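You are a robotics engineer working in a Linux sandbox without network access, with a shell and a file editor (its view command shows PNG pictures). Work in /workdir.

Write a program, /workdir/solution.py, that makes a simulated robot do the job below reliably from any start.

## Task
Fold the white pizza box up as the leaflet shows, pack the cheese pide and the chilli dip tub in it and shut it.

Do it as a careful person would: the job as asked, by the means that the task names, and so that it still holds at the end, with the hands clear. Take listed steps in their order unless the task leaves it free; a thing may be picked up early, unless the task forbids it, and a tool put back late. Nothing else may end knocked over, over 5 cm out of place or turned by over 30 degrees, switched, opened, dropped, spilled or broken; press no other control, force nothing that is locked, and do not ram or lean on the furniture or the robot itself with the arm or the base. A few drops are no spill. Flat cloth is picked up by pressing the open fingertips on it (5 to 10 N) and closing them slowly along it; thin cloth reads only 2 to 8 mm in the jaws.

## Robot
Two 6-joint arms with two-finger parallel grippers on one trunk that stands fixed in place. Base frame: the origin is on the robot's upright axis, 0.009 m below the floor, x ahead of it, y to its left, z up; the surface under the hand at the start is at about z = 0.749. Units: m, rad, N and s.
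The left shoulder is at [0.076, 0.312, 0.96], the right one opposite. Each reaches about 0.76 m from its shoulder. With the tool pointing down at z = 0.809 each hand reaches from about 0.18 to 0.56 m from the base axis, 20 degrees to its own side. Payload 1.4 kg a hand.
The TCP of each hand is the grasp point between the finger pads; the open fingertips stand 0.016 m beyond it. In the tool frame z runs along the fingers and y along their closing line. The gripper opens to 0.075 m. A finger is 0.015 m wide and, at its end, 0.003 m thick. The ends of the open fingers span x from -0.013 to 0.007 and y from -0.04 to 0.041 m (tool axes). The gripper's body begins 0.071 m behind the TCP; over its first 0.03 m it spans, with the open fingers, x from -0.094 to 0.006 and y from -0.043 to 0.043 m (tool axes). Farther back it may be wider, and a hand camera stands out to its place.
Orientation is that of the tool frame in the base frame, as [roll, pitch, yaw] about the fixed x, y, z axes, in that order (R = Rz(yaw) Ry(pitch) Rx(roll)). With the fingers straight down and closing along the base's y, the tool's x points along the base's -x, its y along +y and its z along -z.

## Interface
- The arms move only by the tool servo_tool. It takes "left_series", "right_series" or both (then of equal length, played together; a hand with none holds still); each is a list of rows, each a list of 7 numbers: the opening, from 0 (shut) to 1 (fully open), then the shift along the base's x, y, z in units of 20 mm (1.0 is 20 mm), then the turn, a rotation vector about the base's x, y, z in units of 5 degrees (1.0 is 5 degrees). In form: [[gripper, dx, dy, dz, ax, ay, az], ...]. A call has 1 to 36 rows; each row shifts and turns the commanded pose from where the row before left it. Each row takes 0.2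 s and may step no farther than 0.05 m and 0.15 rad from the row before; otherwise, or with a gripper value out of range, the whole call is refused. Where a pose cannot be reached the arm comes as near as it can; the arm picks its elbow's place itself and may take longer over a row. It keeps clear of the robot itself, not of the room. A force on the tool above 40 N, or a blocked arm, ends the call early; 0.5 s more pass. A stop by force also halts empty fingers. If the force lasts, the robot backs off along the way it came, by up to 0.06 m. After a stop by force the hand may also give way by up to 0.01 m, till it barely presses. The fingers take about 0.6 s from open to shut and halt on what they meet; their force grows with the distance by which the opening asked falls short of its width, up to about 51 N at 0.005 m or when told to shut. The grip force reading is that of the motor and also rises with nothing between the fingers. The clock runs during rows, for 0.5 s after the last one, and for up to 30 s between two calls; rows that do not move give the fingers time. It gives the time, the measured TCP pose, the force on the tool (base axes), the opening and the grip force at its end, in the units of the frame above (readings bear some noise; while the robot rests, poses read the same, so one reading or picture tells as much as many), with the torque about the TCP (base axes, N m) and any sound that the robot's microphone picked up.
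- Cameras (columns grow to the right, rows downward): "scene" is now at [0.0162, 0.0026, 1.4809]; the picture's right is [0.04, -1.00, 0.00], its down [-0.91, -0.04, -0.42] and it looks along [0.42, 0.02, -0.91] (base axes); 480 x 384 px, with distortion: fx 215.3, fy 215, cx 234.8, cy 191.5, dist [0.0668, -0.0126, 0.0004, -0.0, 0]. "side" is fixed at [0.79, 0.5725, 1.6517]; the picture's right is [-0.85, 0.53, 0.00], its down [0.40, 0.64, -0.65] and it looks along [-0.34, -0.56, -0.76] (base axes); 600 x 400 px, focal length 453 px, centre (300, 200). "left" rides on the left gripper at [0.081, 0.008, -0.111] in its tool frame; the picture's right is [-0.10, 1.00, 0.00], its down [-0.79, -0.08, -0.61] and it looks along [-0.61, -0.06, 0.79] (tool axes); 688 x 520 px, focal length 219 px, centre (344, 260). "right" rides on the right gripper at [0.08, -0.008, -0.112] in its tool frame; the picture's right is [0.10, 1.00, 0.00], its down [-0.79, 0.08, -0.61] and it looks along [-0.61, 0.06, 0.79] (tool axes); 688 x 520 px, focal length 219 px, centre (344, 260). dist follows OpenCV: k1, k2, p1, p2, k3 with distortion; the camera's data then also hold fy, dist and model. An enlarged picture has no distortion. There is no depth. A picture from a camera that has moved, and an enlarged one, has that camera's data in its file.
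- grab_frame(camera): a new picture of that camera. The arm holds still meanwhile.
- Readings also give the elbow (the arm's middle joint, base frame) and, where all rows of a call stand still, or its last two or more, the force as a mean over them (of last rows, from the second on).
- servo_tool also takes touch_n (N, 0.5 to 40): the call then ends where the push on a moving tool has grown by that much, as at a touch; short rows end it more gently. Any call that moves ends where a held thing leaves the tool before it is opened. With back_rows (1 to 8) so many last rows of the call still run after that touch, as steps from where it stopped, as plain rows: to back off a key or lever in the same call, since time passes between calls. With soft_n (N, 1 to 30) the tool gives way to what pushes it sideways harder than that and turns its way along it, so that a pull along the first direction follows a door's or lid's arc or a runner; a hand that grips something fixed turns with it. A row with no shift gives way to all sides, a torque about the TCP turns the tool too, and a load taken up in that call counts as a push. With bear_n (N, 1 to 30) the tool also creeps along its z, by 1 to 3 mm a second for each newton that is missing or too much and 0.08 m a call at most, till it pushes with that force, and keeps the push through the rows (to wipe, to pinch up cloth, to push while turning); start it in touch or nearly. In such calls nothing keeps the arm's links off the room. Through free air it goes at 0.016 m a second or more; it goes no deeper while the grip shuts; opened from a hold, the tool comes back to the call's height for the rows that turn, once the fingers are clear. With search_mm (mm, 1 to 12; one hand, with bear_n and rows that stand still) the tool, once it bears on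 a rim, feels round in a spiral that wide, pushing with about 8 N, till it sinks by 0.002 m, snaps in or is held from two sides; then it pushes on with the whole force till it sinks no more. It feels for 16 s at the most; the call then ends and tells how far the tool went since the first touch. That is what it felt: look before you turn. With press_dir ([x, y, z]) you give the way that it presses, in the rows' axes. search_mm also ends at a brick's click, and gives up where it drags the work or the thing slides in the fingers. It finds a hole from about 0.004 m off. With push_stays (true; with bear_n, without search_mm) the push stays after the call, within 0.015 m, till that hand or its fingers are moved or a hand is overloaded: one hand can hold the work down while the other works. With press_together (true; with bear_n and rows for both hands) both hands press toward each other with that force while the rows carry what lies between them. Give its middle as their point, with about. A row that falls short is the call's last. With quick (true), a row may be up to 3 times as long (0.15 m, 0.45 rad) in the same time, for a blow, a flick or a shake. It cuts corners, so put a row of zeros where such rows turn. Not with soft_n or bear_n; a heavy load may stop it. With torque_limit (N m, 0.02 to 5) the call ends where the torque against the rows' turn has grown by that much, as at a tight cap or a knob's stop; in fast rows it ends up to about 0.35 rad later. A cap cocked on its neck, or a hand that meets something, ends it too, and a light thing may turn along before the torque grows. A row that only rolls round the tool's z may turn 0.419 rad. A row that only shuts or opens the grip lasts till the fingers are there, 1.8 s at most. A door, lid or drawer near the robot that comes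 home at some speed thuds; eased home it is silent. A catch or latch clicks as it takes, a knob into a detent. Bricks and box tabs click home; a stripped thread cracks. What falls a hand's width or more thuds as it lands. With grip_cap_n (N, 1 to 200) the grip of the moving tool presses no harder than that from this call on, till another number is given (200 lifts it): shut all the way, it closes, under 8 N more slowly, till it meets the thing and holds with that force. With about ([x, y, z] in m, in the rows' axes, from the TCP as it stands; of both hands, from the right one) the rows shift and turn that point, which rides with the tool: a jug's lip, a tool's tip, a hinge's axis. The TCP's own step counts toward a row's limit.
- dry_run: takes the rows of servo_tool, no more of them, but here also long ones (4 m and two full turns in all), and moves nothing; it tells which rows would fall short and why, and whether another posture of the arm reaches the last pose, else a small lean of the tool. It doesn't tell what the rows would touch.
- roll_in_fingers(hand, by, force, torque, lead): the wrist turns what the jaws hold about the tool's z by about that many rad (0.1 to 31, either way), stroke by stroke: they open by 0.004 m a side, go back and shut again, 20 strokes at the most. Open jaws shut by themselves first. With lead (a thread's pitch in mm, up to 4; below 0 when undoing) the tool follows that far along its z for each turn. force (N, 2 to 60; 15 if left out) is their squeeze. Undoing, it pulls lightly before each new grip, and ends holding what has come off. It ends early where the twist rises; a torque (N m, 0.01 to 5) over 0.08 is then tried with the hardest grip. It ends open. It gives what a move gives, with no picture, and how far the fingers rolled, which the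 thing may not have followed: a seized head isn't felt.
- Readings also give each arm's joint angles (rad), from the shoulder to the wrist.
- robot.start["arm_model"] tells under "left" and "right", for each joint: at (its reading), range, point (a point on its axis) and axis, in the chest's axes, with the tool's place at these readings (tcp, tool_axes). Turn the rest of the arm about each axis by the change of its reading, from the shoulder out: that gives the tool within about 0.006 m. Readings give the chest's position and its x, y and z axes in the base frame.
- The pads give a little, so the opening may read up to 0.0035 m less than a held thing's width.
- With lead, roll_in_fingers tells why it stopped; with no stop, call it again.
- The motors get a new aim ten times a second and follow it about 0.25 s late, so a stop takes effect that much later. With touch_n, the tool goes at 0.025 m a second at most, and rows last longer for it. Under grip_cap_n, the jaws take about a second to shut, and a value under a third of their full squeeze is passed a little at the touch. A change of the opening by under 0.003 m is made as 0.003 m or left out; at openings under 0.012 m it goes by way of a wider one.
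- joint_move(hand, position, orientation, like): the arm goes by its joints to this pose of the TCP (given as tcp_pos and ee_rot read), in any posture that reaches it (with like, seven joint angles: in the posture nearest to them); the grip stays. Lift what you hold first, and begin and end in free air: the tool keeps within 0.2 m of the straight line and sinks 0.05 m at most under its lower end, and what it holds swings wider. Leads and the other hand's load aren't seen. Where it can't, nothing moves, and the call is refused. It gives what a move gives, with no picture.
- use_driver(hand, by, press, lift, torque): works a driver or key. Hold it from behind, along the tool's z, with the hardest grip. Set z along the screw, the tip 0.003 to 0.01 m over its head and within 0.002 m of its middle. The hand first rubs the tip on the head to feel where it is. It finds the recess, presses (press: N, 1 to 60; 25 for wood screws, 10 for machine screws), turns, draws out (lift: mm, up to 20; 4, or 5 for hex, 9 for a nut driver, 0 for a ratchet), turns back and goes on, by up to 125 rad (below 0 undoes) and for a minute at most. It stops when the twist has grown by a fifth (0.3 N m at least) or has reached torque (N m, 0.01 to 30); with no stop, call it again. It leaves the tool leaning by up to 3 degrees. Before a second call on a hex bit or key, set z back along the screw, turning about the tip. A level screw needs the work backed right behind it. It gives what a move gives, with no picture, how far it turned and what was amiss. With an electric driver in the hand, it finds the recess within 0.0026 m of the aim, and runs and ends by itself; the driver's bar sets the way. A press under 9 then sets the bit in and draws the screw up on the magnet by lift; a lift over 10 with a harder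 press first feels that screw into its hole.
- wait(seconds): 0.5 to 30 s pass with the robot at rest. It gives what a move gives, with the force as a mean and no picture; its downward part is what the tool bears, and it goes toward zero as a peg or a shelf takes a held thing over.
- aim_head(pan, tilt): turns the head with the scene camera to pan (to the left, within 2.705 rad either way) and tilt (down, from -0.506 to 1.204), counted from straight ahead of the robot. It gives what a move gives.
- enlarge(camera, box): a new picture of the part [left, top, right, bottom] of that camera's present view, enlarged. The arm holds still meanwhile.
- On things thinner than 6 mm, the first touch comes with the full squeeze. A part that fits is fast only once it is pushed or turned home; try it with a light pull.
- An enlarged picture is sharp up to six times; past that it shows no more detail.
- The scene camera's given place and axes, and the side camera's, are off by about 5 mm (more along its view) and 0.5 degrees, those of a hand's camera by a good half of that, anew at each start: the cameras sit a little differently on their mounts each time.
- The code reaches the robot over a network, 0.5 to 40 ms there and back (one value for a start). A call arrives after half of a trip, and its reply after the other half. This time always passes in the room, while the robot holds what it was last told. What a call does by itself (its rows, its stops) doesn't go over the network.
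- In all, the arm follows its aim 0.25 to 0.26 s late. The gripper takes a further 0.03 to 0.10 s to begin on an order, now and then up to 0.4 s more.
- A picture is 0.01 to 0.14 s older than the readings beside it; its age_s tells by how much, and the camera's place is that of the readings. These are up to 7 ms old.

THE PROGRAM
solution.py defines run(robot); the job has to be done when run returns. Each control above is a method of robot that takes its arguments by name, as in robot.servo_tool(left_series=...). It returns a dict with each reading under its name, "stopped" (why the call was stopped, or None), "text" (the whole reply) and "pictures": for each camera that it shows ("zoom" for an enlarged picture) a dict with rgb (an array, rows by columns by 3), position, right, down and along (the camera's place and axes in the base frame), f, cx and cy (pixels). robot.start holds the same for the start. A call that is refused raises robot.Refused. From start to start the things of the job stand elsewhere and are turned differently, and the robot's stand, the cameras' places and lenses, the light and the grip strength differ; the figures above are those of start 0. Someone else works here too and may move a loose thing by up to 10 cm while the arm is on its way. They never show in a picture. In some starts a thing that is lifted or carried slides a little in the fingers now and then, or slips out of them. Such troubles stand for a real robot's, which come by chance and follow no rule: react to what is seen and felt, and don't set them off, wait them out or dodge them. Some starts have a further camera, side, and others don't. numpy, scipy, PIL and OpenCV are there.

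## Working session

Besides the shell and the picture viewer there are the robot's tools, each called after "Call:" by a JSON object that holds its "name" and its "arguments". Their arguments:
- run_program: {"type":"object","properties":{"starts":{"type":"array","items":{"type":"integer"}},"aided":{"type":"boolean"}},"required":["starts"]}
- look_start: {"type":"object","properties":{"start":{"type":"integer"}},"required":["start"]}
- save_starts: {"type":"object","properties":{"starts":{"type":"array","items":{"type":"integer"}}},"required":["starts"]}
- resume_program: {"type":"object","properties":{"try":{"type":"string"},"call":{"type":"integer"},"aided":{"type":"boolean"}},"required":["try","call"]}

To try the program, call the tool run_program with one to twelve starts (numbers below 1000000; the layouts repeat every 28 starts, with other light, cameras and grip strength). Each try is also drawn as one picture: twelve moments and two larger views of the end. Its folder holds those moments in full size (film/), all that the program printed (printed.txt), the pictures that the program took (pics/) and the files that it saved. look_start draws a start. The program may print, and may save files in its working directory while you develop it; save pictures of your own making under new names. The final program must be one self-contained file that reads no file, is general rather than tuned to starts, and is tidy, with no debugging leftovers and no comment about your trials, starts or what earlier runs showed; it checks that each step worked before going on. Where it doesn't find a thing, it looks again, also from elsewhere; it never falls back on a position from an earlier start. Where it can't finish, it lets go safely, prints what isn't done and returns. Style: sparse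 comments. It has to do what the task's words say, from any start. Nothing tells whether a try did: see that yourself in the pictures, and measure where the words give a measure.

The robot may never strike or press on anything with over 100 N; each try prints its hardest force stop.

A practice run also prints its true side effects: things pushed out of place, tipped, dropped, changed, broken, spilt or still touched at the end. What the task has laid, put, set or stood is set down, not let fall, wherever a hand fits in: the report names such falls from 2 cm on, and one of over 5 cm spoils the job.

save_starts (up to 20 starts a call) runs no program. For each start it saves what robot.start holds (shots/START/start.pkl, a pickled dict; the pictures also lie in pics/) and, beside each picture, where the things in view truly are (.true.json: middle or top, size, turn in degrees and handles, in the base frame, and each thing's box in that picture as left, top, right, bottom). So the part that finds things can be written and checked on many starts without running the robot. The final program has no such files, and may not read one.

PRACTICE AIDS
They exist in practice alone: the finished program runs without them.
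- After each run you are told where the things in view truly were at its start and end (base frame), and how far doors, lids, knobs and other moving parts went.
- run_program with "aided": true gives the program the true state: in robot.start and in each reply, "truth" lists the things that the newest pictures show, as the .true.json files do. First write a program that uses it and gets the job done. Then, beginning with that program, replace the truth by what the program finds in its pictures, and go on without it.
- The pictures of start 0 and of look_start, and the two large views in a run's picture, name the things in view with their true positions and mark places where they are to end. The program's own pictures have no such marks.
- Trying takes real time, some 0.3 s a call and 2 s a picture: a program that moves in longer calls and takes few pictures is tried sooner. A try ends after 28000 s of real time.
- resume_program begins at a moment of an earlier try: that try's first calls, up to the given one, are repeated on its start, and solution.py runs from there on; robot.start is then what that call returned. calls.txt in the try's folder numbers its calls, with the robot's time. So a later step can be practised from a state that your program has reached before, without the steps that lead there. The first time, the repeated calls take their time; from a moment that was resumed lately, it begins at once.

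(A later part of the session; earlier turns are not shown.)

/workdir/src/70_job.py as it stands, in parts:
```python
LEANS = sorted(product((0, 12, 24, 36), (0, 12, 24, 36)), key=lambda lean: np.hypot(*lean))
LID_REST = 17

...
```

```bash
cd /workdir && cat src/80_run.py src/90_main.py src/60_bench.py src/50_motion.py
```

```text
class Packer(Job):
    """Takes the steps in their order, checks each one, and tries it again if need be."""

    def recover(self):
        """Take the push off, let go, and draw both hands back."""
        orders = {}
        for hand in self.hands:
            T = hand.chain(hand.q)[0]
            steps = np.outer([0, 0, 0, 0, 0.02, 0.04, 0.06], unit(EZ - T[:3, 2])) * (norm(hand.aim - hand.home) > 0.1)
            aims = np.clip(hand.solve(frame(T[:3, :3], T[:3, 3] + steps))[0], *(hand.limits + [0.03, -0.03]).T)
            orders[hand] = (aims, np.full(len(aims), min(hand.gap + 0.02, MM * OPEN)))
        for move in (lambda: self.send(orders), lambda: self.park(self.room(), self.left), lambda: self.park(self.room())):
            with suppress(Failed, self.robot.Refused):
                move()

    def achieve(self, task, action, check=None, tries=3):
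        self.task = task
        for attempt in range(tries):
            try:
                action(attempt)
                done = True
            except (Failed, self.robot.Refused) as trouble:
                oops()  #dev
                print("Trouble (%s): %s" % (task, trouble))
                done = False
                self.recover()
            if check and check(attempt) or not check and done:
                checkpoint(self, task)  #dev
                return
            if self.box and not check:
                self.look()
            log("AGAIN", task)  #dev
        raise Failed("it did not work in %d tries" % tries)

    def fold(self, name, action, least, **ranges):
        self.achieve("fold the " + name, action, lambda attempt: self.look(**ranges)[name] > least - 3 * attempt, 4)

    def rolled(self, attempt):
        if self.front_stands():
            return self.clicks or attempt == 2
        self.look(front=(0, 75))

    def stays_shut(self, attempt):
        self.box = self.box.folded({"back": 50, "lid": 50})
        self.park(self.room())
        view = self.close_up(np.r_[self.box.cloud(), self.box.folded({"back": 35, "lid": 10}).cloud()], 20)
        if shows_slit(view, self.box):
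            return True
        if self.spot(PIDE, view, self.box.centre) is None:
            self.box = self.box.folded({"back": 90, "lid": 85})
        else:
            self.box = find_lid(view, self.box)
        compare(self, Fit(self.box, 0, 0, 0), view)  #dev

    def shut_again(self, attempt):
        if self.box["back"] + self.box["lid"] > 150:
            return self.press_down(self.right, (30, -40, 46), 12)
        if self.box["flap"] < 60:
            self.fold_flap(130)
            self.look(back=(10, 70), flap=(-10, 110))
        self.shut()

    def work(self):
        self.achieve("find the flat box", lambda _: self.first_look())
        self.achieve("find the box with the hands", lambda _: self.calibrate())
        self.achieve("lay the box ready", lambda _: self.place_blank())
        for hand in (self.right, self.left):
            side, front, back = (sided(hand.side, name) for name in ("side", "front ear", "back ear"))
            self.fold(side, lambda n: self.fold_side(hand, 145 + 3 * n), 80, **{side: (0, 120), front: (-48, 6), back: (-48, 6)})
        for hand, (end, least) in product((self.right, self.left), (("front", 80), ("back", 85))):
            side, ear = sided(hand.side, "side"), sided(hand.side, end + " ear")
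            self.fold(ear, lambda n: self.fold_ear(hand, end, 154 + 5 * n), least, **{side: (60, 110), ear: (-48, 140)})
        self.fold("front", lambda _: self.raise_wall("front", 92), 26, front=(0, 90), back=(-2, 14))
        self.achieve("roll the front wall over the ears", lambda _: self.roll_front(), self.rolled)
        self.fold("back", lambda n: self.raise_wall("back", 60 + 5 * n), 15, back=(0, 90))
        self.achieve("move the box within reach", lambda _: self.shift_box())
        self.fold("back", lambda _: self.lift_back(), 36, back=(5, 70))
        for hand in (self.right, self.left):
            wing = sided(hand.side, "wing")
            self.fold(wing, lambda n: self.fold_wing(hand, 152 + 3 * n), 82, back=(10, 70), **{wing: (-10, 110)})
        self.fold("flap", lambda _: self.fold_flap(130), 62, back=(10, 70), flap=(-10, 110))
        self.achieve("move the box within reach", lambda _: self.shift_box(1.6))
        for thing in (PIDE, TUB):
            self.achieve("pack the " + thing.name, lambda _: self.pack(thing), tries=5)
        self.achieve("shut the box", self.shut_again, self.stays_shut, 4)


def run(robot):
    job = Packer(robot)
    try:
        job.work()
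    except (Failed, robot.Refused) as trouble:
        job.recover()
        print("Not done, from this step on: %s (%s)." % (job.task, trouble))
    else:
        print("The box is folded, packed and shut.")
Thing = namedtuple("Thing", "name find foot height size grip")
TUB = Thing("tub", find_tub, 0.0, 0.032, (0.025, 0.025), 8)
PIDE = Thing("pide", find_pide, 0.005, 0.017, (0.095, 0.027), 4.5)
BLANK_MIDDLE = mm(0, 54, 0)


class Bench(Rig):
    """Keeps track of the things on the table."""

    def __init__(self, robot):
        super().__init__(robot)
        self.table = self.left.shoulder[2] - 0.22
        self.correction, self.gains = np.eye(4), (1, 1, 1)
        self.box = self.wide = None
        self.places = {}
        self.clutter = np.zeros((1, 3))

    def room(self, *paths, without=(), extra=()):
        points = [self.clutter, *extra]
        if self.box and "base" not in without:
            points.append(self.box.cloud(without))
        for thing, pose in self.places.items():
            if thing.name not in without:
                points.append(apply(pose, heading(np.arange(0, 6.2, 0.15)) * (*thing.size, 0) + thing.height * EZ))
        return Room(self.table, np.vstack(points), [sweep(path) for path in paths])

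    def scene(self):
        self.wide = View(self.robot.grab_frame(camera="scene")["pictures"]["scene"], self.correction, self.gains)
        return self.wide

    def close_up(self, points, border=12):
        pixels = self.wide.project(points)
        size = self.wide.white.shape[::-1]
        corners = np.clip([pixels.min(0) - border, pixels.max(0) + border], 0, size).astype(int)
        reply = self.robot.enlarge(camera="scene", box=corners.ravel().tolist())
        return View(reply["pictures"]["zoom"], self.correction, self.gains)

    def hand_view(self, hand):
        self.call("wait", seconds=0.5)
        view = View(self.robot.grab_frame(camera=hand.name)["pictures"][hand.name], gains=hand.gains)
        view.pose = hand.true_pose(hand.q) @ hand.mount @ twist(hand.errors[16:])
        return view

    def first_look(self):
        """Find the flat blank, which then serves as the gauge for the table and the head's camera."""
        self.park(self.room())
        for pan in (0, 0.3, -0.3):
            self.call("aim_head", pan=pan, tilt=1.1)
            view = self.scene()
            fit = fit_box(view, find_blank(view, self.table), [0.02] * 3 + [0, 0, 0.1], reaches=(4, 3, 2, 2))
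            if fit.count > 220:
                break
        else:
            raise Failed("the flat box is not in sight")
        self.gains = white_balance(view, fit.box)
        seen = fit_box(self.close_up(fit.box.cloud()), fit.box, [0.01] * 3 + [0.008, 0.008, 0.03]).box
        self.box = Box(level(seen.centre, seen.yaw))
        self.correction = self.box.pose @ inverse(seen.pose)
        self.table = self.box.centre[2]

    def look(self, **ranges):
        """With the hands away, find the box again, and the angles of the panels named."""
        self.park(self.room())
        box, fits = self.box, []
        for span in (0, 0.07, 0.14):
            if span:
                box = best_move(self.scene(), self.box, slides(self.box, span, 23), 0.008)
            view = self.close_up(np.r_[box.cloud(), box.folded({name: ends[0] for name, ends in ranges.items()}).cloud()])
            fits.append(find_box(view, box, ranges))
            keep_look(self, box, ranges)  #dev
            if fits[-1].share > 0.62:
                break
        fit = max(fits, key=lambda fit: fit.share)
        if fit.share < 0.42:
            raise Failed("the box is not in sight")
        self.box = fit.box
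        compare(self, fit, view)  #dev
        return self.box

    def spot(self, thing, view, near):
        """The pose of a thing's foot, if the view shows it near a point."""
        foot = np.r_[near[:2], self.table + thing.foot]
        pose = thing.find(Plan(view, foot + thing.height * EZ, 0.12 + thing.size[0], 0.0015))
        return None if pose is None else pose @ level(-thing.height * EZ, 0.0)

    def search(self, thing):
        """Sightings of a thing: from the head, and then from the hands, held over the table."""
        top = self.table + thing.foot + thing.height
        plan = whole_table(self.scene(), top)
        for _ in range(4):
            guess = thing.find(plan)
            if guess is not None:
                yield self.spot(thing, self.close_up(apply(guess, 0.13 * heading(np.arange(8.0)))), guess[:3, 3])
                plan.rgb[norm(plan.points - guess[:3, 3], axis=-1) < 0.015] = 0
        for (x, y), hand in product(((330, 380), (300, 520), (100, 400)), self.hands):
            room, origin = self.room(), level(top * EZ, rad(-90))
            self.travel(room, room.best(Path(hand, origin).to((x, y, 210), attitude(0, 0, back), OPEN) for back in (0, 15, 30)))
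            view, below = self.hand_view(hand), hand.tip()
            self.park(room)
            yield self.spot(thing, view, below)

    def locate(self, thing):
        self.park(self.room())
        for pose in self.search(thing):
            if pose is not None:
                self.places[thing] = pose
                found(self, thing)  #dev
                return pose
        raise Failed("the %s is not in sight" % thing.name)

    def survey(self):
        """Map the free table and what stands on it, but for the box and the tub."""
        tub, view = apply(self.locate(TUB), TUB.height / 2 * EZ), self.wide
        self.plan = plan = whole_table(view, self.table)
        flat = plan.points.reshape(-1, 3)
        card = np.isfinite(self.box.depths(view.eye, flat).min(0)).reshape(plan.green.shape)
        free = (plan.green > 0.5) | (plan.distance_to(card) < 0.012)
        free |= norm(np.cross(unit(plan.points - view.eye), tub - view.eye), axis=-1) < 0.042
        free = cv2.medianBlur(free.astype(np.uint8), 5)
        labels = cv2.connectedComponents(free)[1]
        cloth = (labels == plan.at(labels, self.box.centre)) & (plan.distance_to(plan.green > 0.5) < -0.005)
        hull = cv2.convexHull(cv2.findNonZero(cloth.astype(np.uint8)))
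        self.overhang = plan.distance_to(cv2.fillConvexPoly(0 * free, hull, 1) > 0)
        taken = (free == 0) & (self.overhang < -0.025) & (plan.points[..., 0] > 0.2)
        self.space = plan.distance_to(taken)
        self.clutter = np.r_[[np.zeros(3)], plan.points[taken] + np.outer(np.where(self.space[taken] < -0.02, 0.028, 0.007), EZ)]

    def sight(self, hand):
        """Tell if a hand's camera finds the box in its place, and learn from that how the arm truly stands."""
        view = self.hand_view(hand)
        known = len(hand.sightings) > 5
        loose = [name for name in NAMES if carries("back", name) and self.box["back"] > 3]
        guess = best_move(view, self.box, slides(self.box, 0.06, 13) if known else camera_turns(view, 7), 0.008)
        near = fit_box(view, self.box, [0.005] * 3 + [0.02] * 3, loose, (6, 4, 3, 2, 2))
        far = fit_box(view, guess, [0.02] * 3 + [0.1] * 3, loose, (12, 8, 5, 3, 2, 2))
        fit = far if far.count > (1.25 if known else 1) * near.count else near
        moved = norm(apply(self.box.pose @ inverse(fit.box.pose), hand.tip()) - hand.tip())
        log("    sight", hand.name, near.count, far.count, round(moved * 1000, 1))  #dev
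        if fit.count < 80 or moved > (0.008 if known else 0.04):
            return fit.count >= 60 and moved < 0.014
        if not hand.sightings:
            hand.gains = white_balance(view, fit.box)
        doubt = fit.doubt + np.diag([0.0004] * 3 + [0.002] * 3) ** 2
        hand.sightings.append((hand.q, hand.mount, inverse(view.pose) @ fit.box.pose,
                               self.box.pose, np.linalg.cholesky(inverse(doubt)).T))
        hand.calibrate()
        return True

    def calibrate(self):
        stances = [((90, -40, 110), 0, 0, 10), ((150, -40, 70), 0, 45, 0), ((130, -90, 60), 0, 10, 25),
                   ((40, -90, 70), 90, 0, 0), ((90, -20, 90), 90, 25, 15), ((120, 0, 70), 140, 10, 10),
                   ((20, -40, 60), 45, 15, 10), ((60, -30, 70), -45, 10, 20), ((130, -60, 60), -20, 0, 0),
                   ((90, 30, 130), 30, 30, 35)]
        for hand in self.hands:
            if len(hand.sightings) > 6:
                continue
            middle = np.clip(apply(self.box.pose, BLANK_MIDDLE), [0.42, -0.06, 0], [0.44, 0.06, 1])
            for point, spin, out, back in stances:
                room = self.room()
                self.travel(room, room.best(Path(hand, level(middle, rad(-90))).to(point, attitude(spin, out + a, back + b), OPEN)
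                                            for a, b in ((0, 0), (10, 10), (0, -15), (20, 20), (20, -20), (-20, 0))))
                self.sight(hand)
            self.park(self.room())
            if len(hand.sightings) <= 6:
                hand.sightings = []
                raise Failed("the %s hand's camera does not find the box" % hand.name)


OPEN = 75
FINGERTIP = 0.016
STIFFNESS = np.array([80, 80, 80, 10, 10, 10.0])
FLEX = 0.001 * np.array([1, 1, 1.5, 9, 13, 13])
Row = namedtuple("Row", "part point rotation gap force edge")


def attitude(spin=0, out=0, back=0, yaw=0):
    """The right hand's rotation: fingers down, camera to the front; spun, leant to the front and outward, yawed."""
    down = np.array([[0, -1, 0], [-1, 0, 0], [0, 0, -1.0]])
    return turn(EZ * rad(yaw)) @ turn(EY * rad(out)) @ turn(EX * rad(back)) @ turn(EZ * rad(spin)) @ down


class Path:
    """The way of a fingertip (finger 1 or -1) or of the middle between both (0), in mm from an origin.

    It is written for the box's right side and mirrored for its left."""

    def __init__(self, hand, origin, finger=0, side=None, rows=()):
        self.hand, self.origin, self.finger, self.side = hand, origin, finger, side or hand.side
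        self.rows, self.axes = list(rows), origin[:3, :3] * [self.side, 1, 1]

    def to(self, point=None, rotation=None, gap=None, force=None, edge=None, part=None, speed=80):
        goal = Row(part, point, rotation, gap, force, edge)
        last = self.rows[-1] if self.rows else Row("start", point, rotation, gap, (0, 0, 0), edge or 0)
        goal = Row(*(a if b is None else b for a, b in zip(last, goal)))
        spin = rotvec(goal.rotation @ last.rotation.T)
        way = max(norm(np.subtract(goal.point, last.point)), 100 * norm(spin), abs(goal.gap - last.gap) / 2)
        count = int(np.ceil(max(way / (0.2 * speed), norm(np.subtract(goal.force, last.force)) / 5, 1)))
        for t in np.arange(1, count + 1) / count:
            point, gap, force, edge = (np.multiply(last[i], 1 - t) + np.multiply(goal[i], t) for i in (1, 3, 4, 5))
            self.rows.append(Row(goal.part, point, turn(t * spin) @ last.rotation, gap, force, edge))
        return self

    def pick(self, rows):
        return Path(self.hand, self.origin, self.finger, self.side, rows)

    def __getitem__(self, part):
        return self.pick([row for row in self.rows if row.part == part])

    def place(self, pose):
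        """Where the fingertip is now, in mm from a pose."""
        tip = np.array([MM * self.rows[-1].edge, -self.side * self.finger * self.hand.gap / 2, FINGERTIP])
        return apply(inverse(pose) @ self.hand.pose(), tip) / MM

    def solve(self):
        """For each row: joint angles, their offsets that give the force, the opening, and the margin of reach."""
        _, points, rotations, gaps, forces, edges = map(np.array, zip(*self.rows))
        points = self.origin[:3, 3] + MM * points @ self.axes.T
        rotations = self.axes @ rotations * [1, self.side, 1]
        tips = np.c_[MM * edges, -self.side * self.finger * MM * gaps / 2, np.full(len(gaps), FINGERTIP)]
        q, margin = self.hand.joints_for(frame(rotations, points) @ frame(np.eye(3), -tips))
        tool, pivots, joint_axes = self.hand.chain(q)
        push = dot(np.cross(joint_axes, apply(tool, tips)[:, None] - pivots), (forces @ self.axes.T)[:, None])
        push *= 1 / STIFFNESS + FLEX
        return q, push, MM * gaps, np.minimum(margin, self.hand.solve(self.hand.chain(q + push)[0])[1])


class Hand(Arm):
    """An arm with its present readings and orders."""

    def __init__(self, start, name):
        super().__init__(start, name)
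        self.read(start)
        self.aim, self.opening, self.trim = self.q, self.gap, np.zeros(6)
        self.astray, self.gains = False, (1, 1, 1)
        self.mount = inverse(self.chain(self.q)[0]) @ View(start["pictures"][name]).given
        self.home = self.solve(frame(attitude(-90 - 50 * self.side), self.shoulder + mm(150, -210 * self.side, 20)))[0]

    def read(self, reply):
        rotation = Rotation.from_euler("xyz", reply[self.name + "_ee_rot"]).as_matrix()
        self.q = self.solve(frame(rotation, reply[self.name + "_tcp_pos"]))[0]
        self.gap = reply[self.name + "_finger_gap"]

    def bent(self):
        return self.q - FLEX * STIFFNESS * (self.aim - self.q)

    def pose(self):
        return self.true_pose(self.bent())

    def tip(self):
        return apply(self.pose(), FINGERTIP * EZ)

    def force(self):
        """The push of the fingertips, from how far each joint trails its aim."""
        tool, pivots, axes = self.chain(self.q)
        friction = np.array([0.7, 1.2, 1.2, 0.12, 0.1, 0.06])
        levers = np.cross(axes, apply(tool, FINGERTIP * EZ) - pivots) / friction[:, None]
        return np.linalg.lstsq(levers, STIFFNESS * (self.aim - self.q) / friction, rcond=None)[0]

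    def rows_to(self, aims, gaps):
        poses = self.chain(np.r_[[self.aim], aims])[0]
        steps = difference(poses[1:], poses[:-1]) / np.repeat([0.02, rad(5)], 3)
        return np.c_[np.clip(gaps / (MM * OPEN), 0, 1), steps]


def off_trunk(hand, q, gaps):
    """How far the arm keeps from the plate that it stands on, both truly and as its motors read it."""
    centres, radii, _ = hand.balls(q, gaps)
    as_read = apply((hand.chain(q)[0] @ inverse(hand.true_pose(q)))[:, None], centres)
    beyond = np.maximum(np.r_[centres + mm(12, 0, 0), as_read] - hand.shoulder - mm(90, 0, -75), 0)
    return np.hypot(beyond[..., 0], beyond[..., 2]) - radii - 0.016


class Room:
    """What the arms have to keep clear of."""

    def __init__(self, table, points, arms=()):
        self.table, self.tree = table, cKDTree(points)
        self.arms = [(cKDTree(c[:, r == size].reshape(-1, 3)), size) for c, r, _ in arms for size in np.unique(r)]

    def slack(self, hand, q, gaps, touching=0.0):
        """The least room to spare on the way through these postures; so much of the fingers' ends may touch things."""
        states = np.c_[q, gaps]
        way = np.r_[0, np.cumsum(norm(np.diff(states, axis=0) * [0.45, 0.35, 0.3, 0.2, 0.15, 0.1, 0.5], axis=1) + 1e-6)]
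        states = between(states, way, np.r_[way[::-2], np.arange(0, way[-1], 0.015)])
        q, gaps = states[:, :6], states[:, 6]
        centres, radii, heights = hand.balls(q, gaps)
        body = heights > touching
        near = np.minimum(self.tree.query(centres[:, body], distance_upper_bound=0.07)[0], centres[:, body, 2] - self.table)
        slacks = [near - radii[body] - 0.002, off_trunk(hand, q, gaps)]
        slacks += [tree.query(centres, distance_upper_bound=0.1)[0] - radii - size - 0.024 for tree, size in self.arms]
        return min(s.min() for s in slacks)

    def best(self, paths, touching=0.02, enough=0.006, part=None):
        """The first of these paths that leaves enough room (in one part, if named), or else the roomiest."""
        best, most = None, -0.003
        paths = numbered(paths)  #dev
        for path in paths:
            q, push, gaps, margin = (path[part] if part else path).solve()
            slack = 0.1 * (margin.min() - 0.06)
            if slack > most:
                slack = min(slack, off_trunk(path.hand, q + push, gaps).min(), self.slack(path.hand, q, gaps, touching))
            if slack > most:
                best, most = path, slack
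            if slack >= enough:
                break
        if best is None:
            why(self, touching)  #dev
            raise Failed("no way for the hand within reach")
        log("    plan", best.hand.name, round(most * 1000), "#%d" % best.number)  #dev
        return best


def sweep(path):
    q, push, gaps, _ = path.pick(path.rows[::-2]).solve()
    return path.hand.balls(np.r_[q, q + push], np.r_[gaps, gaps])


def padded(rows, count):
    return rows[np.minimum(np.arange(count), len(rows) - 1)]


class Rig:
    """Moves both arms."""

    def __init__(self, robot):
        self.robot = robot
        self.left, self.right = self.hands = [Hand(robot.start, name) for name in ("left", "right")]
        self.clicks = 0

    def other(self, hand):
        return self.left if hand is self.right else self.right

    def call(self, tool, **arguments):
        reply = getattr(self.robot, tool)(**arguments)
        for hand in self.hands:
            hand.read(reply)
        self.clicks += "".join(re.findall(r"heard:.*", reply["text"])).count("click")
        return reply

    def send(self, orders, **options):
        """Play joint aims and openings, given for each hand that moves."""
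        count = max(len(aims) for aims, _ in orders.values())
        orders = {hand: np.c_[np.r_[[hand.aim], padded(aims, count)], np.r_[hand.opening, padded(gaps, count)]]
                  for hand, (aims, gaps) in orders.items()}
        rows = np.array([hand.rows_to(o[1:, :6], o[1:, 6]) for hand, o in orders.items()])
        splits = 1 + np.maximum(norm(rows[..., 1:4], axis=-1) / 2.3, norm(rows[..., 4:], axis=-1) / 1.6).max(0) // 1
        times = np.concatenate([i + np.arange(1, n + 1) / n for i, n in enumerate(splits)])
        for chunk in np.array_split(times, -(-len(times) // 36)):
            parts = {hand: between(o, range(count + 1), chunk) for hand, o in orders.items()}
            series = {hand.name + "_series": hand.rows_to(p[:, :6], p[:, 6]).tolist() for hand, p in parts.items()}
            reply = self.call("servo_tool", **series, **options)
            for hand, part in parts.items():
                hand.aim, hand.opening = part[-1, :6], part[-1, 6]
            if reply["stopped"] or "out of reach" in reply["text"]:
                rest = {hand: (np.array([hand.aim]), np.array([hand.opening])) for hand in self.hands}
                for hand in self.hands if reply["stopped"] else parts:
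                    hand.aim = hand.q
                slip = re.search(r"row (\d+).*held thing left", reply["stopped"] or "")
                if not slip:
                    for hand in parts:
                        hand.trim, hand.astray = np.zeros(6), True
                    raise Failed("the arm stopped short: %s" % (reply["stopped"] or "out of reach"))
                first = int(np.ceil(chunk[min(int(slip[1]), len(chunk)) - 1]))
                return self.send({**rest, **{hand: (o[first:, :6], o[first:, 6]) for hand, o in orders.items()}})

    def play(self, *paths, leeway=0.022, **options):
        """Play paths together, and check that the hands get there; they may trail where they fold or drag."""
        orders, goals = {}, {}
        for path in paths:
            hand, (q, push, gaps, _) = path.hand, path.solve()
            orders[hand] = (q + push + np.outer(0.5 ** np.arange(1, len(q) + 1), hand.trim), gaps)
            goals[path], hand.trim = apply(hand.true_pose(q[-1]), FINGERTIP * EZ), np.zeros(6)
        self.send(orders, **options)
        trace(self, paths)  #dev
        for path, goal in goals.items():
            if norm(path.hand.tip() - goal) > (0.05 if path.rows[-1].part in ("fold", "drag") else leeway):
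                raise Failed("the %s hand is held up" % path.hand.name)

    def follow(self, path, most):
        """Play row by row, pushing harder (up to so many newtons) while the hand lags. Tells if it got to the end."""
        hand, (q, push, gaps, _) = path.hand, path.solve()
        i = stalls = extra = 0
        while i < len(q) and stalls < 8:
            force = path.axes @ path.rows[i].force
            extra = np.clip(extra, -norm(force), most - norm(force))
            hand.trim = push[i] * extra / norm(force)
            self.send({hand: (np.clip([q[i] + push[i] + hand.trim], *(hand.limits + [0.02, -0.02]).T), gaps[[i]])})
            trace(self, [path], i)  #dev
            lag = (apply(hand.true_pose(q[i]), FINGERTIP * EZ) - hand.tip()) @ unit(force) / MM
            extra += np.clip((0.35 + 0.15 * stalls) * lag, -3, 3)
            i, stalls = (i + 1, 0) if lag < (1.5 if i < len(q) - 1 else 0.8) else (i, stalls + 1)
        trace(self, [path])  #dev
        return i >= len(q) - 1

    def route(self, hand, goal, gap, room):
        """Joint aims from where the hand is to a posture, over the things in the room."""
        def raised(q, rise, retreat):
            T = hand.chain(q)[0]
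            inward = unit((hand.shoulder - T[:3, 3]) * [1, 1, 0])
            for back in np.arange(retreat, 0.2, 0.02):
                via, margin = hand.solve(nudged(T, np.r_[rise * EZ + back * inward, 0, 0, 0]))
                if rise and margin > 0.04:
                    return via
            return q

        best, most = None, -np.inf
        for rise, retreat in product((0, 0.04, 0.08, 0.13, 0.2), (0, 0.06)):
            ends = [q if norm(q - hand.home) < 0.1 else raised(q, rise, retreat) for q in (hand.aim, goal)]
            corners = [hand.aim, *ends, goal]
            legs = [np.linspace(a, b, 1 + int(np.ceil(abs((b - a) * [12, 12, 12, 9, 9, 7.5]).max())))[1:]
                    for a, b in zip(corners, corners[1:])]
            aims = np.vstack(legs + [goal])
            slack = room.slack(hand, aims, np.full(len(aims), max(gap, hand.opening)))
            if slack > most + 0.002:
                best, most = aims, slack
            if slack > 0.012:
                break
        return best

    def travel(self, room, *paths, **options):
        """Bring each hand to where its path starts."""
        orders = {}
        for path in paths:
            q, _, gaps, _ = path["start"].solve()
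            aims = self.route(path.hand, q[0], gaps[0], room)
            orders[path.hand] = (aims, np.linspace(path.hand.opening, gaps[0], len(aims) + 1)[1:])
        self.send(orders, **options)

    def park(self, room, *hands):
        away = [hand for hand in hands or self.hands if norm(hand.aim - hand.home) > 0.01]
        if away:
            self.send({hand: (self.route(hand, hand.home, 0, room), np.array([hand.opening])) for hand in away})
        for hand in away:
            if hand.astray:
                T = hand.chain(hand.home)[0]
                self.call("joint_move", hand=hand.name, position=T[:3, 3].tolist(),
                          orientation=Rotation.from_matrix(T[:3, :3]).as_euler("xyz").tolist())
                hand.astray = False
```

```bash
cd /workdir && sed -i 's/^LID_REST = 17$/LID_REST = 17\nRIM_Y = -66.5/' src/70_job.py && tools/rebuild; tail -20 solution.py; export OMP_NUM_THREADS=1; timeout 500 python3 tools/feas.py reflap .372, ; sed -n 380,420p src/70_job.py; cat dev/dev.py
```

```text
        if room.arms: D['arm']=np.min([t.query(c)[0]-r-s-.024 for t,s in room.arms],0)
        w=lambda d:np.unravel_index(d.argmin(),d.shape)
        log('  why',p.number,p.hand.name,*(['reach',round(m.min(),2),rows[m.argmin()].part,q[m.argmin()].round(2)] if m.min()<.1 else []),*[f"{k} {d.min()*1000:.0f} {rows[w(d)[0]].part} h{h[w(d)[1]]*1000:.0f}" for k,d in D.items() if d.min()<.004])
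def from_step(job,first,last=None):
    """run work() from the step with this name (nth=..) on"""
    orig=job.achieve;st={'on':False}
    def ach(task,*a,**k):
        st["on"]|=task.endswith(first)
        if st['on'] and last and last in task: raise Failed('stop here')
        if st['on']: orig(task,*a,**k)
    Packer.achieve_=Packer.achieve;orig=job.achieve_;Packer.achieve=lambda s,*a,**k:ach(*a,**k);job.work()
def by_rows(job,*parts):
    old=Packer.play
    def play(s,*paths,**k):
        if paths[0].rows[0].part in parts:
            for i in range(max(len(p.rows) for p in paths)): old(s,*[p.pick([p.rows[min(i,len(p.rows)-1)]]) for p in paths],**k)
        else: old(s,*paths,**k)
    Packer.play=play
def script(job,resumed):
    job.look();from_step(job,'shut the box')
['14', '16', '20', '21', '22', '3', '4', '9']
0.372  1/0s5,1/0s18  0/0s8,7/1s11  0/0s8,1/2s16  0/0s6,1/0s7  0/0s8,1/1s18  0/0s8,1/2s17  0/0s5,1/0s16  0/0s8,1/1s13
        work = self.room(without=["base"]).best(paths, enough=0.002)
        self.approach(work)
        self.play(work["down"])
        self.play(work["grip"], grip_cap_n=50)
        self.play(work["fold"])
        self.call("wait", seconds=8)
        self.play(work["ease"], grip_cap_n=7)
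        self.play(work["leave"])

    def bracing(self, hand, room):
        """Hold a side upright, pressing the box onto the table."""
        x = on_panel({"right side": self.box[sided(hand.side, "side")]}, "right side", (140, 0, 1.5))[0]

        def path(y, back):
            way = Path(hand, self.box.pose).to((x, y, 70), attitude(0, 0, back), 36)
            way.to((x, y, 14), part="press").to((122, y, 4), speed=40).to((121.5, y, 3), gap=0, force=(0, 0, -2), speed=30)
            way.to().to(force=(0, 0, -20))
            return way.to(force=(0, 0, 0), part="leave").to(gap=36).to().to((x, y, 70))

        return room.best((path(*place) for place in ((8, 0), (14, 10), (20, 20))), touching=0.05)

    def roll_paths(self, hand):
        """Roll the inner wall over the ears, and squeeze it upright."""
        for x, out, back in product((20, 45, 67), (28, 36, 18), (0, -15, -28)):
            path = Path(hand, self.box.pose, finger=1)
            first = (tip_up_again if self.box["rim"] else tip_up)(path, self.box["front"], x, out, back)
            for bend in arc(first, 140, 9):
                spot = roll_point(x, np.interp(bend, (60, 90), (91, 89.5)), bend)
                gap = min(bend - 20, spot[1] + np.interp(bend, (100, 118), (86, 75)))
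                lean = np.interp(bend, (60, 95), (0, 9))
                path.to(spot, attitude(90, out, lean), gap, 7 * turn(EX * rad(2 - bend))[:, 1], part="fold")
            path.to((x, -46, 20), attitude(90, out), 28, (0, -3, -3), part="squeeze", speed=40)
            path.to((x, -46, 10), force=(0, -1, -8), speed=20).to((x, -46, 12), force=(0, 0, -1))
            path.to((x, -62, 15), gap=13, speed=15).to((x, -64, 15), gap=0).to().to()
            path.to((x, -64, 10), force=(0, 0, -8), part="seat")
            path.to(force=(0, 0, 0), part="ease").to(gap=16).to().to(gap=28).to()
            yield path.to((x, -65, 70), part="leave")

    def roll_front(self):
        work = self.room(without=["front"]).best(p for pair in zip(*map(self.roll_paths, self.hands)) for p in pair)
        helper = self.other(work.hand)
import pickle,os,time,traceback,json,glob
np.set_printoptions(precision=3,suppress=True,linewidth=200)
LOG=open('log.txt','w');FINE=open('fine.txt','w')
def log(*a): print(*a,file=LOG,flush=True);print(*a,file=FINE,flush=True)
TRUE={'front wall':'front','wall top':'rim','inner wall':'inner','back wall':'back','right lid wing':'right wing','left lid wing':'left wing','lid flap':'flap'}
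def short(n): return ''.join(w[0] for w in n.split()).upper().replace('E','') if ' ' in n else n
class Spy:
    def __init__(s,robot): s.robot=robot;s.start=robot.start;s.Refused=robot.Refused;s.n=0;s.T={};s.note(s.start)
    def note(s,r):
        s.fresh=set()
        if 'time_s' in r: s.r=r
        if 'zoom' in r.get('pictures',{}): s.zoom=r['pictures']['zoom']
        for t in r.get('truth') or []:
            n=t['name'].replace('white pizza box ','');s.T[TRUE.get(n,n)]=t;s.fresh.add(TRUE.get(n,n))
    def __getattr__(s,n):
        def f(**k):
            s.n+=1;r=getattr(s.robot,n)(**k);s.note(r)
            extra=[l for l in r['text'].split('\n') if l and not l.startswith(('left_','right_','chest','head','time_s','left joints allow','right joints allow','stops so'))]
            if extra and n=='servo_tool': log('   !!',s.n,' | '.join(extra)[:260])
            return r
        return f
def state(job):
    T=job.robot.T;b=T.get('white pizza box')
    if not b: return ''
    was=job.__dict__.setdefault('shown',{});a=''
    for n in NAMES:
        if n in T and abs(T[n]['now']-was.get(n,0))>1.9: was[n]=T[n]['now'];a+=f" {short(n)}={T[n]['now']:.0f}"
    p=np.r_[np.array(b['centre'])*1000,b['yaw'],b['tilt']]
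    if abs(p-was.setdefault('box',p)).max()>1.9: a+=f" box+{(p-was['box']).round().astype(int)}";was['box']=p
    return a
def trace(job,paths,i=None):
    out=[]
    for p in paths:
        h=p.hand;r=p.rows[-1 if i is None else min(i,len(p.rows)-1)];M=p.origin[:3,:3]*[p.side,1,1]
        at=(apply(h.pose(),[MM*r.edge,-p.side*p.finger*h.gap/2,FINGERTIP])-p.origin[:3,3])@M/MM
        I=lambda v:' '.join(str(int(x)) for x in np.round(v))
        out.append(f"{h.name[0]}.{r.part} ({I(at)}) e({I(at-r.point)}) F({I(h.force()@M)})"+(f" g{h.gap*1000:.0f}" if abs(h.gap/MM-r.gap)>1 else ''))
    if i is None: log('    ',*out,state(job))
    else:
        keep=dict(job.__dict__.get('shown',{}));print('       ',i,*out,state(job),file=FINE);job.shown=keep
def compare(job,fit,view):
    T=job.robot.T;b=fit.box;t=T.get('white pizza box')
    log('   look',job.robot.n,f"{fit.count}/{len(b.outline(view.eye)[0])}",(b.centre[:2]*1000).round(),round(deg(b.yaw)),((b.centre-t['centre'])[:2]*1000).round() if t else '',*[f"{short(n)}={b[n]:.0f}"+(f"/{T[n]['now']:.0f}"+'?'*(n not in job.robot.fresh) if n in T else '') for n in NAMES if b[n]>10 or T.get(n,{}).get('now',0)>5])
def found(job,thing):
    t=job.robot.T.get({'tub':'chilli dip tub','pide':'cheese pide'}[thing.name]);P=job.places[thing]
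    log('   found',thing.name,(P[:2,3]*1000).round(),round(deg(bearing(P[:3,0]))),*(((P[:2,3]-t['centre'][:2])*1000).round(),t['yaw'],t['tilt']) if t else '')
def keep_look(job,box,ranges):
    pickle.dump((job.robot.zoom,job.correction,job.gains,box.pose,box.angles,ranges,{k:v for k,v in job.robot.T.items()},job.robot.fresh),open(f'look{job.robot.n}.pkl','wb'))
def pack(job):
    d={k:v for k,v in job.__dict__.items() if k not in('robot','hands','left','right')}
    d['places']={k.name:v for k,v in job.places.items()}
    for k,v in d.items():
        if isinstance(v,(Box,View,Plan)): d[k]=('obj',type(v).__name__,v.__dict__)
    return d,[h.__dict__ for h in job.hands],job.robot.n,job.robot.r['time_s']
def unpack(robot,f):
    d,H,n,_=pickle.load(open(f,'rb'));job=Packer.__new__(Packer);job.robot=robot;robot.n=n;job.clicks=0
    def make(c,dd): o=object.__new__(globals()[c]);o.__dict__.update(dd);return o
    for k,v in d.items(): setattr(job,k,make(*v[1:]) if isinstance(v,tuple) and len(v)==3 and isinstance(v[0],str) else v)
    job.places={dict(tub=TUB,pide=PIDE)[k]:v for k,v in d['places'].items()} if 'places' in d else {TUB:level(d['tub']-.032*EZ,0.)}
    job.left,job.right=job.hands=[make('Hand',h) for h in H];return job
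def checkpoint(job,tag):
    pickle.dump(pack(job),open(f'cp{job.robot.n}_{job.robot.r["time_s"]:.0f}.pkl','wb'));log('== CP',job.robot.n,tag,'t',round(job.robot.r['time_s']),'real',round(time.time()-T0))
T0=time.time()
def oops():
    import sys;e=sys.exc_info()[1];log('ERROR',repr(e),[(f.name,f.lineno) for f in traceback.extract_tb(e.__traceback__)[2:]])
def run(robot):
    robot=Spy(robot);t=robot.start['time_s']
    if t>1:
        def d(f):
            _,H,_,tt=pickle.load(open(f,'rb'));return abs(tt-t)*.01+sum(norm(h['q']-np.delete(robot.start[h['name']+'_joint angles'],2)) for h in H)
        f=min([f for f in glob.glob('/workdir/runs/*/cp*.pkl') if abs(float(f[:-4].split('_')[-1])-t)<1.5],key=d);log('resume',f);job=unpack(robot,f)
    else: job=Packer(robot)
    try: script(job,t>1)
    except Exception: oops()
def snap(job,*hands):
    for h in hands: job.robot.grab_frame(camera=getattr(h,'name',h))
TRIED=[]
def numbered(paths):
    TRIED.clear()
    for i,p in enumerate(paths): p.number=i;TRIED.append(p);yield p
def why(room,touching,n=6):
    for p in TRIED[::max(1,len(TRIED)//n)|1]:
        rows=p.rows[::-2];q,push,g,m=p.pick(rows).solve();c,r,h=p.hand.balls(q,g);b=np.maximum(c-p.hand.shoulder-mm(90,0,-75),0);big=9*(h<=touching)
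        D=dict(things=room.tree.query(c)[0]-r-.002+big,table=c[...,2]-room.table-r-.002+big,plate=np.hypot(b[...,0],b[...,2])-r-.016)
        if room.arms: D['arm']=np.min([t.query(c)[0]-r-s-.024 for t,s in room.arms],0)
        w=lambda d:np.unravel_index(d.argmin(),d.shape)
        log('  why',p.number,p.hand.name,*(['reach',round(m.min(),2),rows[m.argmin()].part,q[m.argmin()].round(2)] if m.min()<.1 else []),*[f"{k} {d.min()*1000:.0f} {rows[w(d)[0]].part} h{h[w(d)[1]]*1000:.0f}" for k,d in D.items() if d.min()<.004])
def from_step(job,first,last=None):
    """run work() from the step with this name (nth=..) on"""
    orig=job.achieve;st={'on':False}
    def ach(task,*a,**k):
        st["on"]|=task.endswith(first)
        if st['on'] and last and last in task: raise Failed('stop here')
        if st['on']: orig(task,*a,**k)
    Packer.achieve_=Packer.achieve;orig=job.achieve_;Packer.achieve=lambda s,*a,**k:ach(*a,**k);job.work()
def by_rows(job,*parts):
    old=Packer.play
    def play(s,*paths,**k):
        if paths[0].rows[0].part in parts:
            for i in range(max(len(p.rows) for p in paths)): old(s,*[p.pick([p.rows[min(i,len(p.rows)-1)]]) for p in paths],**k)
        else: old(s,*paths,**k)
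    Packer.play=play
```

Call:
{"name": "resume_program", "arguments": {"try": "053_start22", "call": 434, "aided": true}}

```text
start 22: the program ran to its end; ended at 1094 s after 53 calls; force stops 0; side effects: none; picture: runs/064_start22/film.png
truly, at the start (base frame, m): white pizza box middle [0.436, -0.026, 0.741], turned -110.0 degrees; cheese pide middle [0.458, 0.376, 0.757], turned -125.0 degrees; white pizza box inside top [0.438, -0.027, 0.743], turned -110.0 degrees; chilli dip tub middle [0.398, -0.252, 0.756], turned -40.0 degrees; white pizza box left front ear middle [0.393, 0.142, 0.741], turned to -0.0 degrees (shut 90.0, open 0.0); white pizza box left side middle [0.484, 0.11, 0.741], turned to 0.0 degrees (shut 90.0, open 0.0); white pizza box wall top middle [0.323, 0.014, 0.741], turned to -0.0 degrees (shut 90.0, open 0.0); white pizza box inner wall middle [0.299, 0.022, 0.741], turned to -0.0 degrees (shut 90.0, open 0.0); white pizza box front wall middle [0.347, 0.005, 0.741], turned to -0.0 degrees (shut 90.0, open 0.0); white pizza box left back ear middle [0.573, 0.078, 0.741], turned to 0.0 degrees (shut 90.0, open 0.0); pide board middle [0.458, 0.376, 0.743], turned 147.0 degrees; white pizza box back wall middle [0.525, -0.058, 0.741], turned to -0.0 degrees (shut 90.0, open 0.0); white pizza box right front ear middle [0.297, -0.13, 0.741], turned to -0.0 degrees (shut 90.0, open 0.0); white pizza box left lid wing middle [0.656, 0.038, 0.741], turned to 0.0 degrees (shut 90.0, open 0.0); white pizza box right side middle [0.388, -0.162, 0.741], turned to 0.0 degrees (shut 90.0, open 0.0); white pizza box lid middle [0.609, -0.088, 0.741], turned to -0.0 degrees (shut 90.0, open 0.0)
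truly, at the end (base frame, m): white pizza box middle [0.336, 0.476, 0.745], turned -10.0 degrees; cheese pide middle [0.349, 0.493, 0.757], turned 158.0 degrees; white pizza box inside top [0.336, 0.478, 0.746], turned -10.0 degrees; chilli dip tub middle [0.429, 0.502, 0.764], turned 54.0 degrees; white pizza box left lid wing middle [0.221, 0.502, 0.768], turned to 89.4 degrees (shut 90.0, open 0.0); white pizza box left side middle [0.216, 0.498, 0.765], turned to 90.0 degrees (shut 90.0, open 0.0); white pizza box left back ear middle [0.253, 0.561, 0.764], turned to 89.4 degrees (shut 90.0, open 0.0); white pizza box left front ear middle [0.232, 0.426, 0.766], turned to 89.6 degrees (shut 90.0, open 0.0); white pizza box lid middle [0.336, 0.483, 0.788], turned to 94.1 degrees (shut 90.0, open 0.0); white pizza box wall top middle [0.322, 0.409, 0.791], turned to 87.6 degrees (shut 90.0, open 0.0); white pizza box lid flap middle [0.324, 0.417, 0.769], turned to 85.5 degrees (shut 90.0, open 0.0); white pizza box back wall middle [0.349, 0.548, 0.767], turned to 87.3 degrees (shut 90.0, open 0.0); white pizza box inner wall middle [0.324, 0.413, 0.769], turned to 91.5 degrees (shut 90.0, open 0.0); white pizza box front wall middle [0.322, 0.406, 0.768], turned to 89.3 degrees (shut 90.0, open 0.0); white pizza box right back ear middle [0.442, 0.526, 0.769], turned to 89.4 degrees (shut 90.0, open 0.0); white pizza box right lid wing middle [0.452, 0.459, 0.774], turned to 87.7 degrees (shut 90.0, open 0.0)
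truly, parts that move: white pizza box left front ear turns from 90 (shut) to 0 (open) degrees: -0 at the start, -0 to 89.9 on the way, 89.6 at the end; white pizza box left side turns from 90 (shut) to 0 (open) degrees: 0 at the start, 0 to 90 on the way, 90 at the end; white pizza box wall top turns from 90 (shut) to 0 (open) degrees: -0 at the start, -0 to 87.6 on the way, 87.6 at the end; white pizza box inner wall turns from 90 (shut) to 0 (open) degrees: -0 at the start, -0 to 92.6 on the way, 91.5 at the end; white pizza box front wall turns from 90 (shut) to 0 (open) degrees: -0 at the start, -0 to 90.4 on the way, 89.3 at the end; white pizza box left back ear turns from 90 (shut) to 0 (open) degrees: 0 at the start, 0 to 89.4 on the way, 89.4 at the end; white pizza box back wall turns from 90 (shut) to 0 (open) degrees: -0 at the start, -0 to 90.6 on the way, 87.3 at the end; white pizza box right front ear turns from 90 (shut) to 0 (open) degrees: -0 at the start, -0 to -0 on the way, -0 at the end
Trouble (shut the box): the finger has slipped off the front wall
Trouble (shut the box): the box is not where it was seen
Trouble (shut the box): the box is not where it was seen
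```

```bash
cd /workdir && cat runs/064_start22/log.txt | cut -c1-200
```

```text
resume /workdir/runs/053_start22/cp434_958.pkl
   look 435 244/289 [380.  -1.] -91 [-2. 10.] front=90 rim=90 inner=90 back=28 lid=17 flap=75 RS=89 RF=95 RB=87 RW=84 LS=89 LF=94 LB=87 LW=90
    plan right 22 #1
    plan left 18 #1
    sight left 247 243 1.7
     l.press (46 -65 50) e(-4 2 1) F(0 0 -11) 
     l.tuck (49 -63 49) e(-1 4 0) F(0 -1 -11) 
    footing -62.5 48.9
     l.start (51 -66 74) e(1 0 -1) F(0 0 0) 
     l.press (47 -66 49) e(-3 1 0) F(0 0 -11) 
     l.tuck (51 -76 47) e(1 -9 -2) F(0 1 -12) 
    footing -78.8 46.5
     l.start (51 -65 71) e(1 1 -4) F(0 -2 3)  box+[ 2  0 -1  0 -1]
     l.press (47 -66 50) e(-3 0 1) F(0 0 -11) 
     l.tuck (47 -67 48) e(-3 0 -1) F(0 0 -11) 
    footing -66.6 48.5
     l.press (47 -66 48) e(-3 1 -1) F(0 -1 -8) 
     r.down (87 178 41) e(2 -3 -2) F(-1 0 0) 
     r.fold (50 -24 105) e(5 -6 -5) F(-2 0 -3)  back=91 lid=61 RB=90
     l.tuck (49 -81 45) e(-1 -15 -4) F(0 2 -11) r.tuck (49 -27 97) e(4 -3 -3) F(-2 -1 -3)  lid=66 flap=82 box+[ 2  1  0 -1  0]
ERROR Failed('the finger has slipped off the front wall') [('shut', 1685)]
   look 454 0/380 [388.  -4.] -95 [-2. 10.] front=90/89? rim=90/87? inner=90/92? back=45/47? lid=36/33? flap=75/75? RS=89/89? RF=95 RB=87/87? RW=84/88? LS=89/90? LF=94/90? LB=87/88? LW=90/90?
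AGAIN shut the box
    plan right 16 #0
    plan left 18 #1
    sight left 253 253 2.2
     l.press (47 -67 49) e(-3 -1 0) F(0 1 -11)  back=47 lid=33 flap=75 RB=87 box+[ 4 -4  0 -3  0]
     l.tuck (49 -65 49) e(-1 1 0) F(-1 0 -11) 
    footing -65.1 48.5
     l.press (47 -64 50) e(-3 2 1) F(0 0 -10) 
     r.down (87 148 93) e(2 -3 -5) F(-1 1 0) 
     r.fold (50 -26 104) e(5 -9 -6) F(-1 0 -2)  back=90 lid=62 RB=90
     l.tuck (49 -64 49) e(-1 2 0) F(-1 0 -11) g10 r.tuck (43 -17 106) e(-2 7 6) F(-2 -2 -5)  back=83 lid=67 flap=101
     l.lower (47 -69 48) e(-3 -2 -1) F(0 1 -11) r.lower (44 -26 91) e(-1 6 8) F(-2 -1 -5)  lid=74 flap=103
     l.enter (52 -71 42) e(2 -5 -7) F(2 -3 -4) r.enter (46 -32 74) e(1 3 1) F(-1 -1 -3)  back=86 lid=82 flap=94
     l.shut (53 -75 41) e(3 -7 -8) F(0 -2 -7) g10  box+[-2  2  0  1  0]
     r.shut (49 -39 44) e(4 -1 -1) F(-2 0 -10)  back=90 lid=93 flap=87
     r.leave (65 -42 102) e(0 -4 -3) F(1 0 2) 
     l.leave (90 -103 66) e(0 -8 -9) F(0 -1 4) g10  box+[-23  46  17   4   7]
   !! 471 stopped in row 18 (left hand): the held thing left the tool; the commanded pose is now the measured one
   look 473 0/292 [388.  -4.] -95 [  52. -480.] front=90/89 rim=90/88 inner=90/92 back=90/87 lid=85/94 flap=75/86 RS=89/90? RF=95 RB=87/89 RW=84/88 LS=89/90 LF=94/90 LB=87/89 LW=90/89
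AGAIN shut the box
    plan right 41 #0
    sight right 0 14 83.7
ERROR Failed('the box is not where it was seen') [('press_down', 1500), ('approach', 1302)]
   look 480 0/292 [388.  -4.] -95 [  52. -480.] front=90/89 rim=90/88 inner=90/92 back=90/87 lid=85/94 flap=75/86 RS=89/90? RF=95 RB=87/89 RW=84/88 LS=89/90 LF=94/90 LB=87/89 LW=90/89
AGAIN shut the box
    plan right 41 #0
    sight right 0 17 83.6
ERROR Failed('the box is not where it was seen') [('press_down', 1500), ('approach', 1302)]
   look 487 0/292 [388.  -4.] -95 [  52. -480.] front=90/89 rim=90/88 inner=90/92 back=90/87 lid=85/94 flap=75/86 RS=89/90? RF=95 RB=87/89 RW=84/88 LS=89/90 LF=94/90 LB=87/89 LW=90/89
AGAIN shut the box
ERROR Failed('it did not work in 4 tries') [('from_step', 1887), ('work', 1781), ('<lambda>', 1887), ('ach', 1886), ('achieve', 1729)]
```

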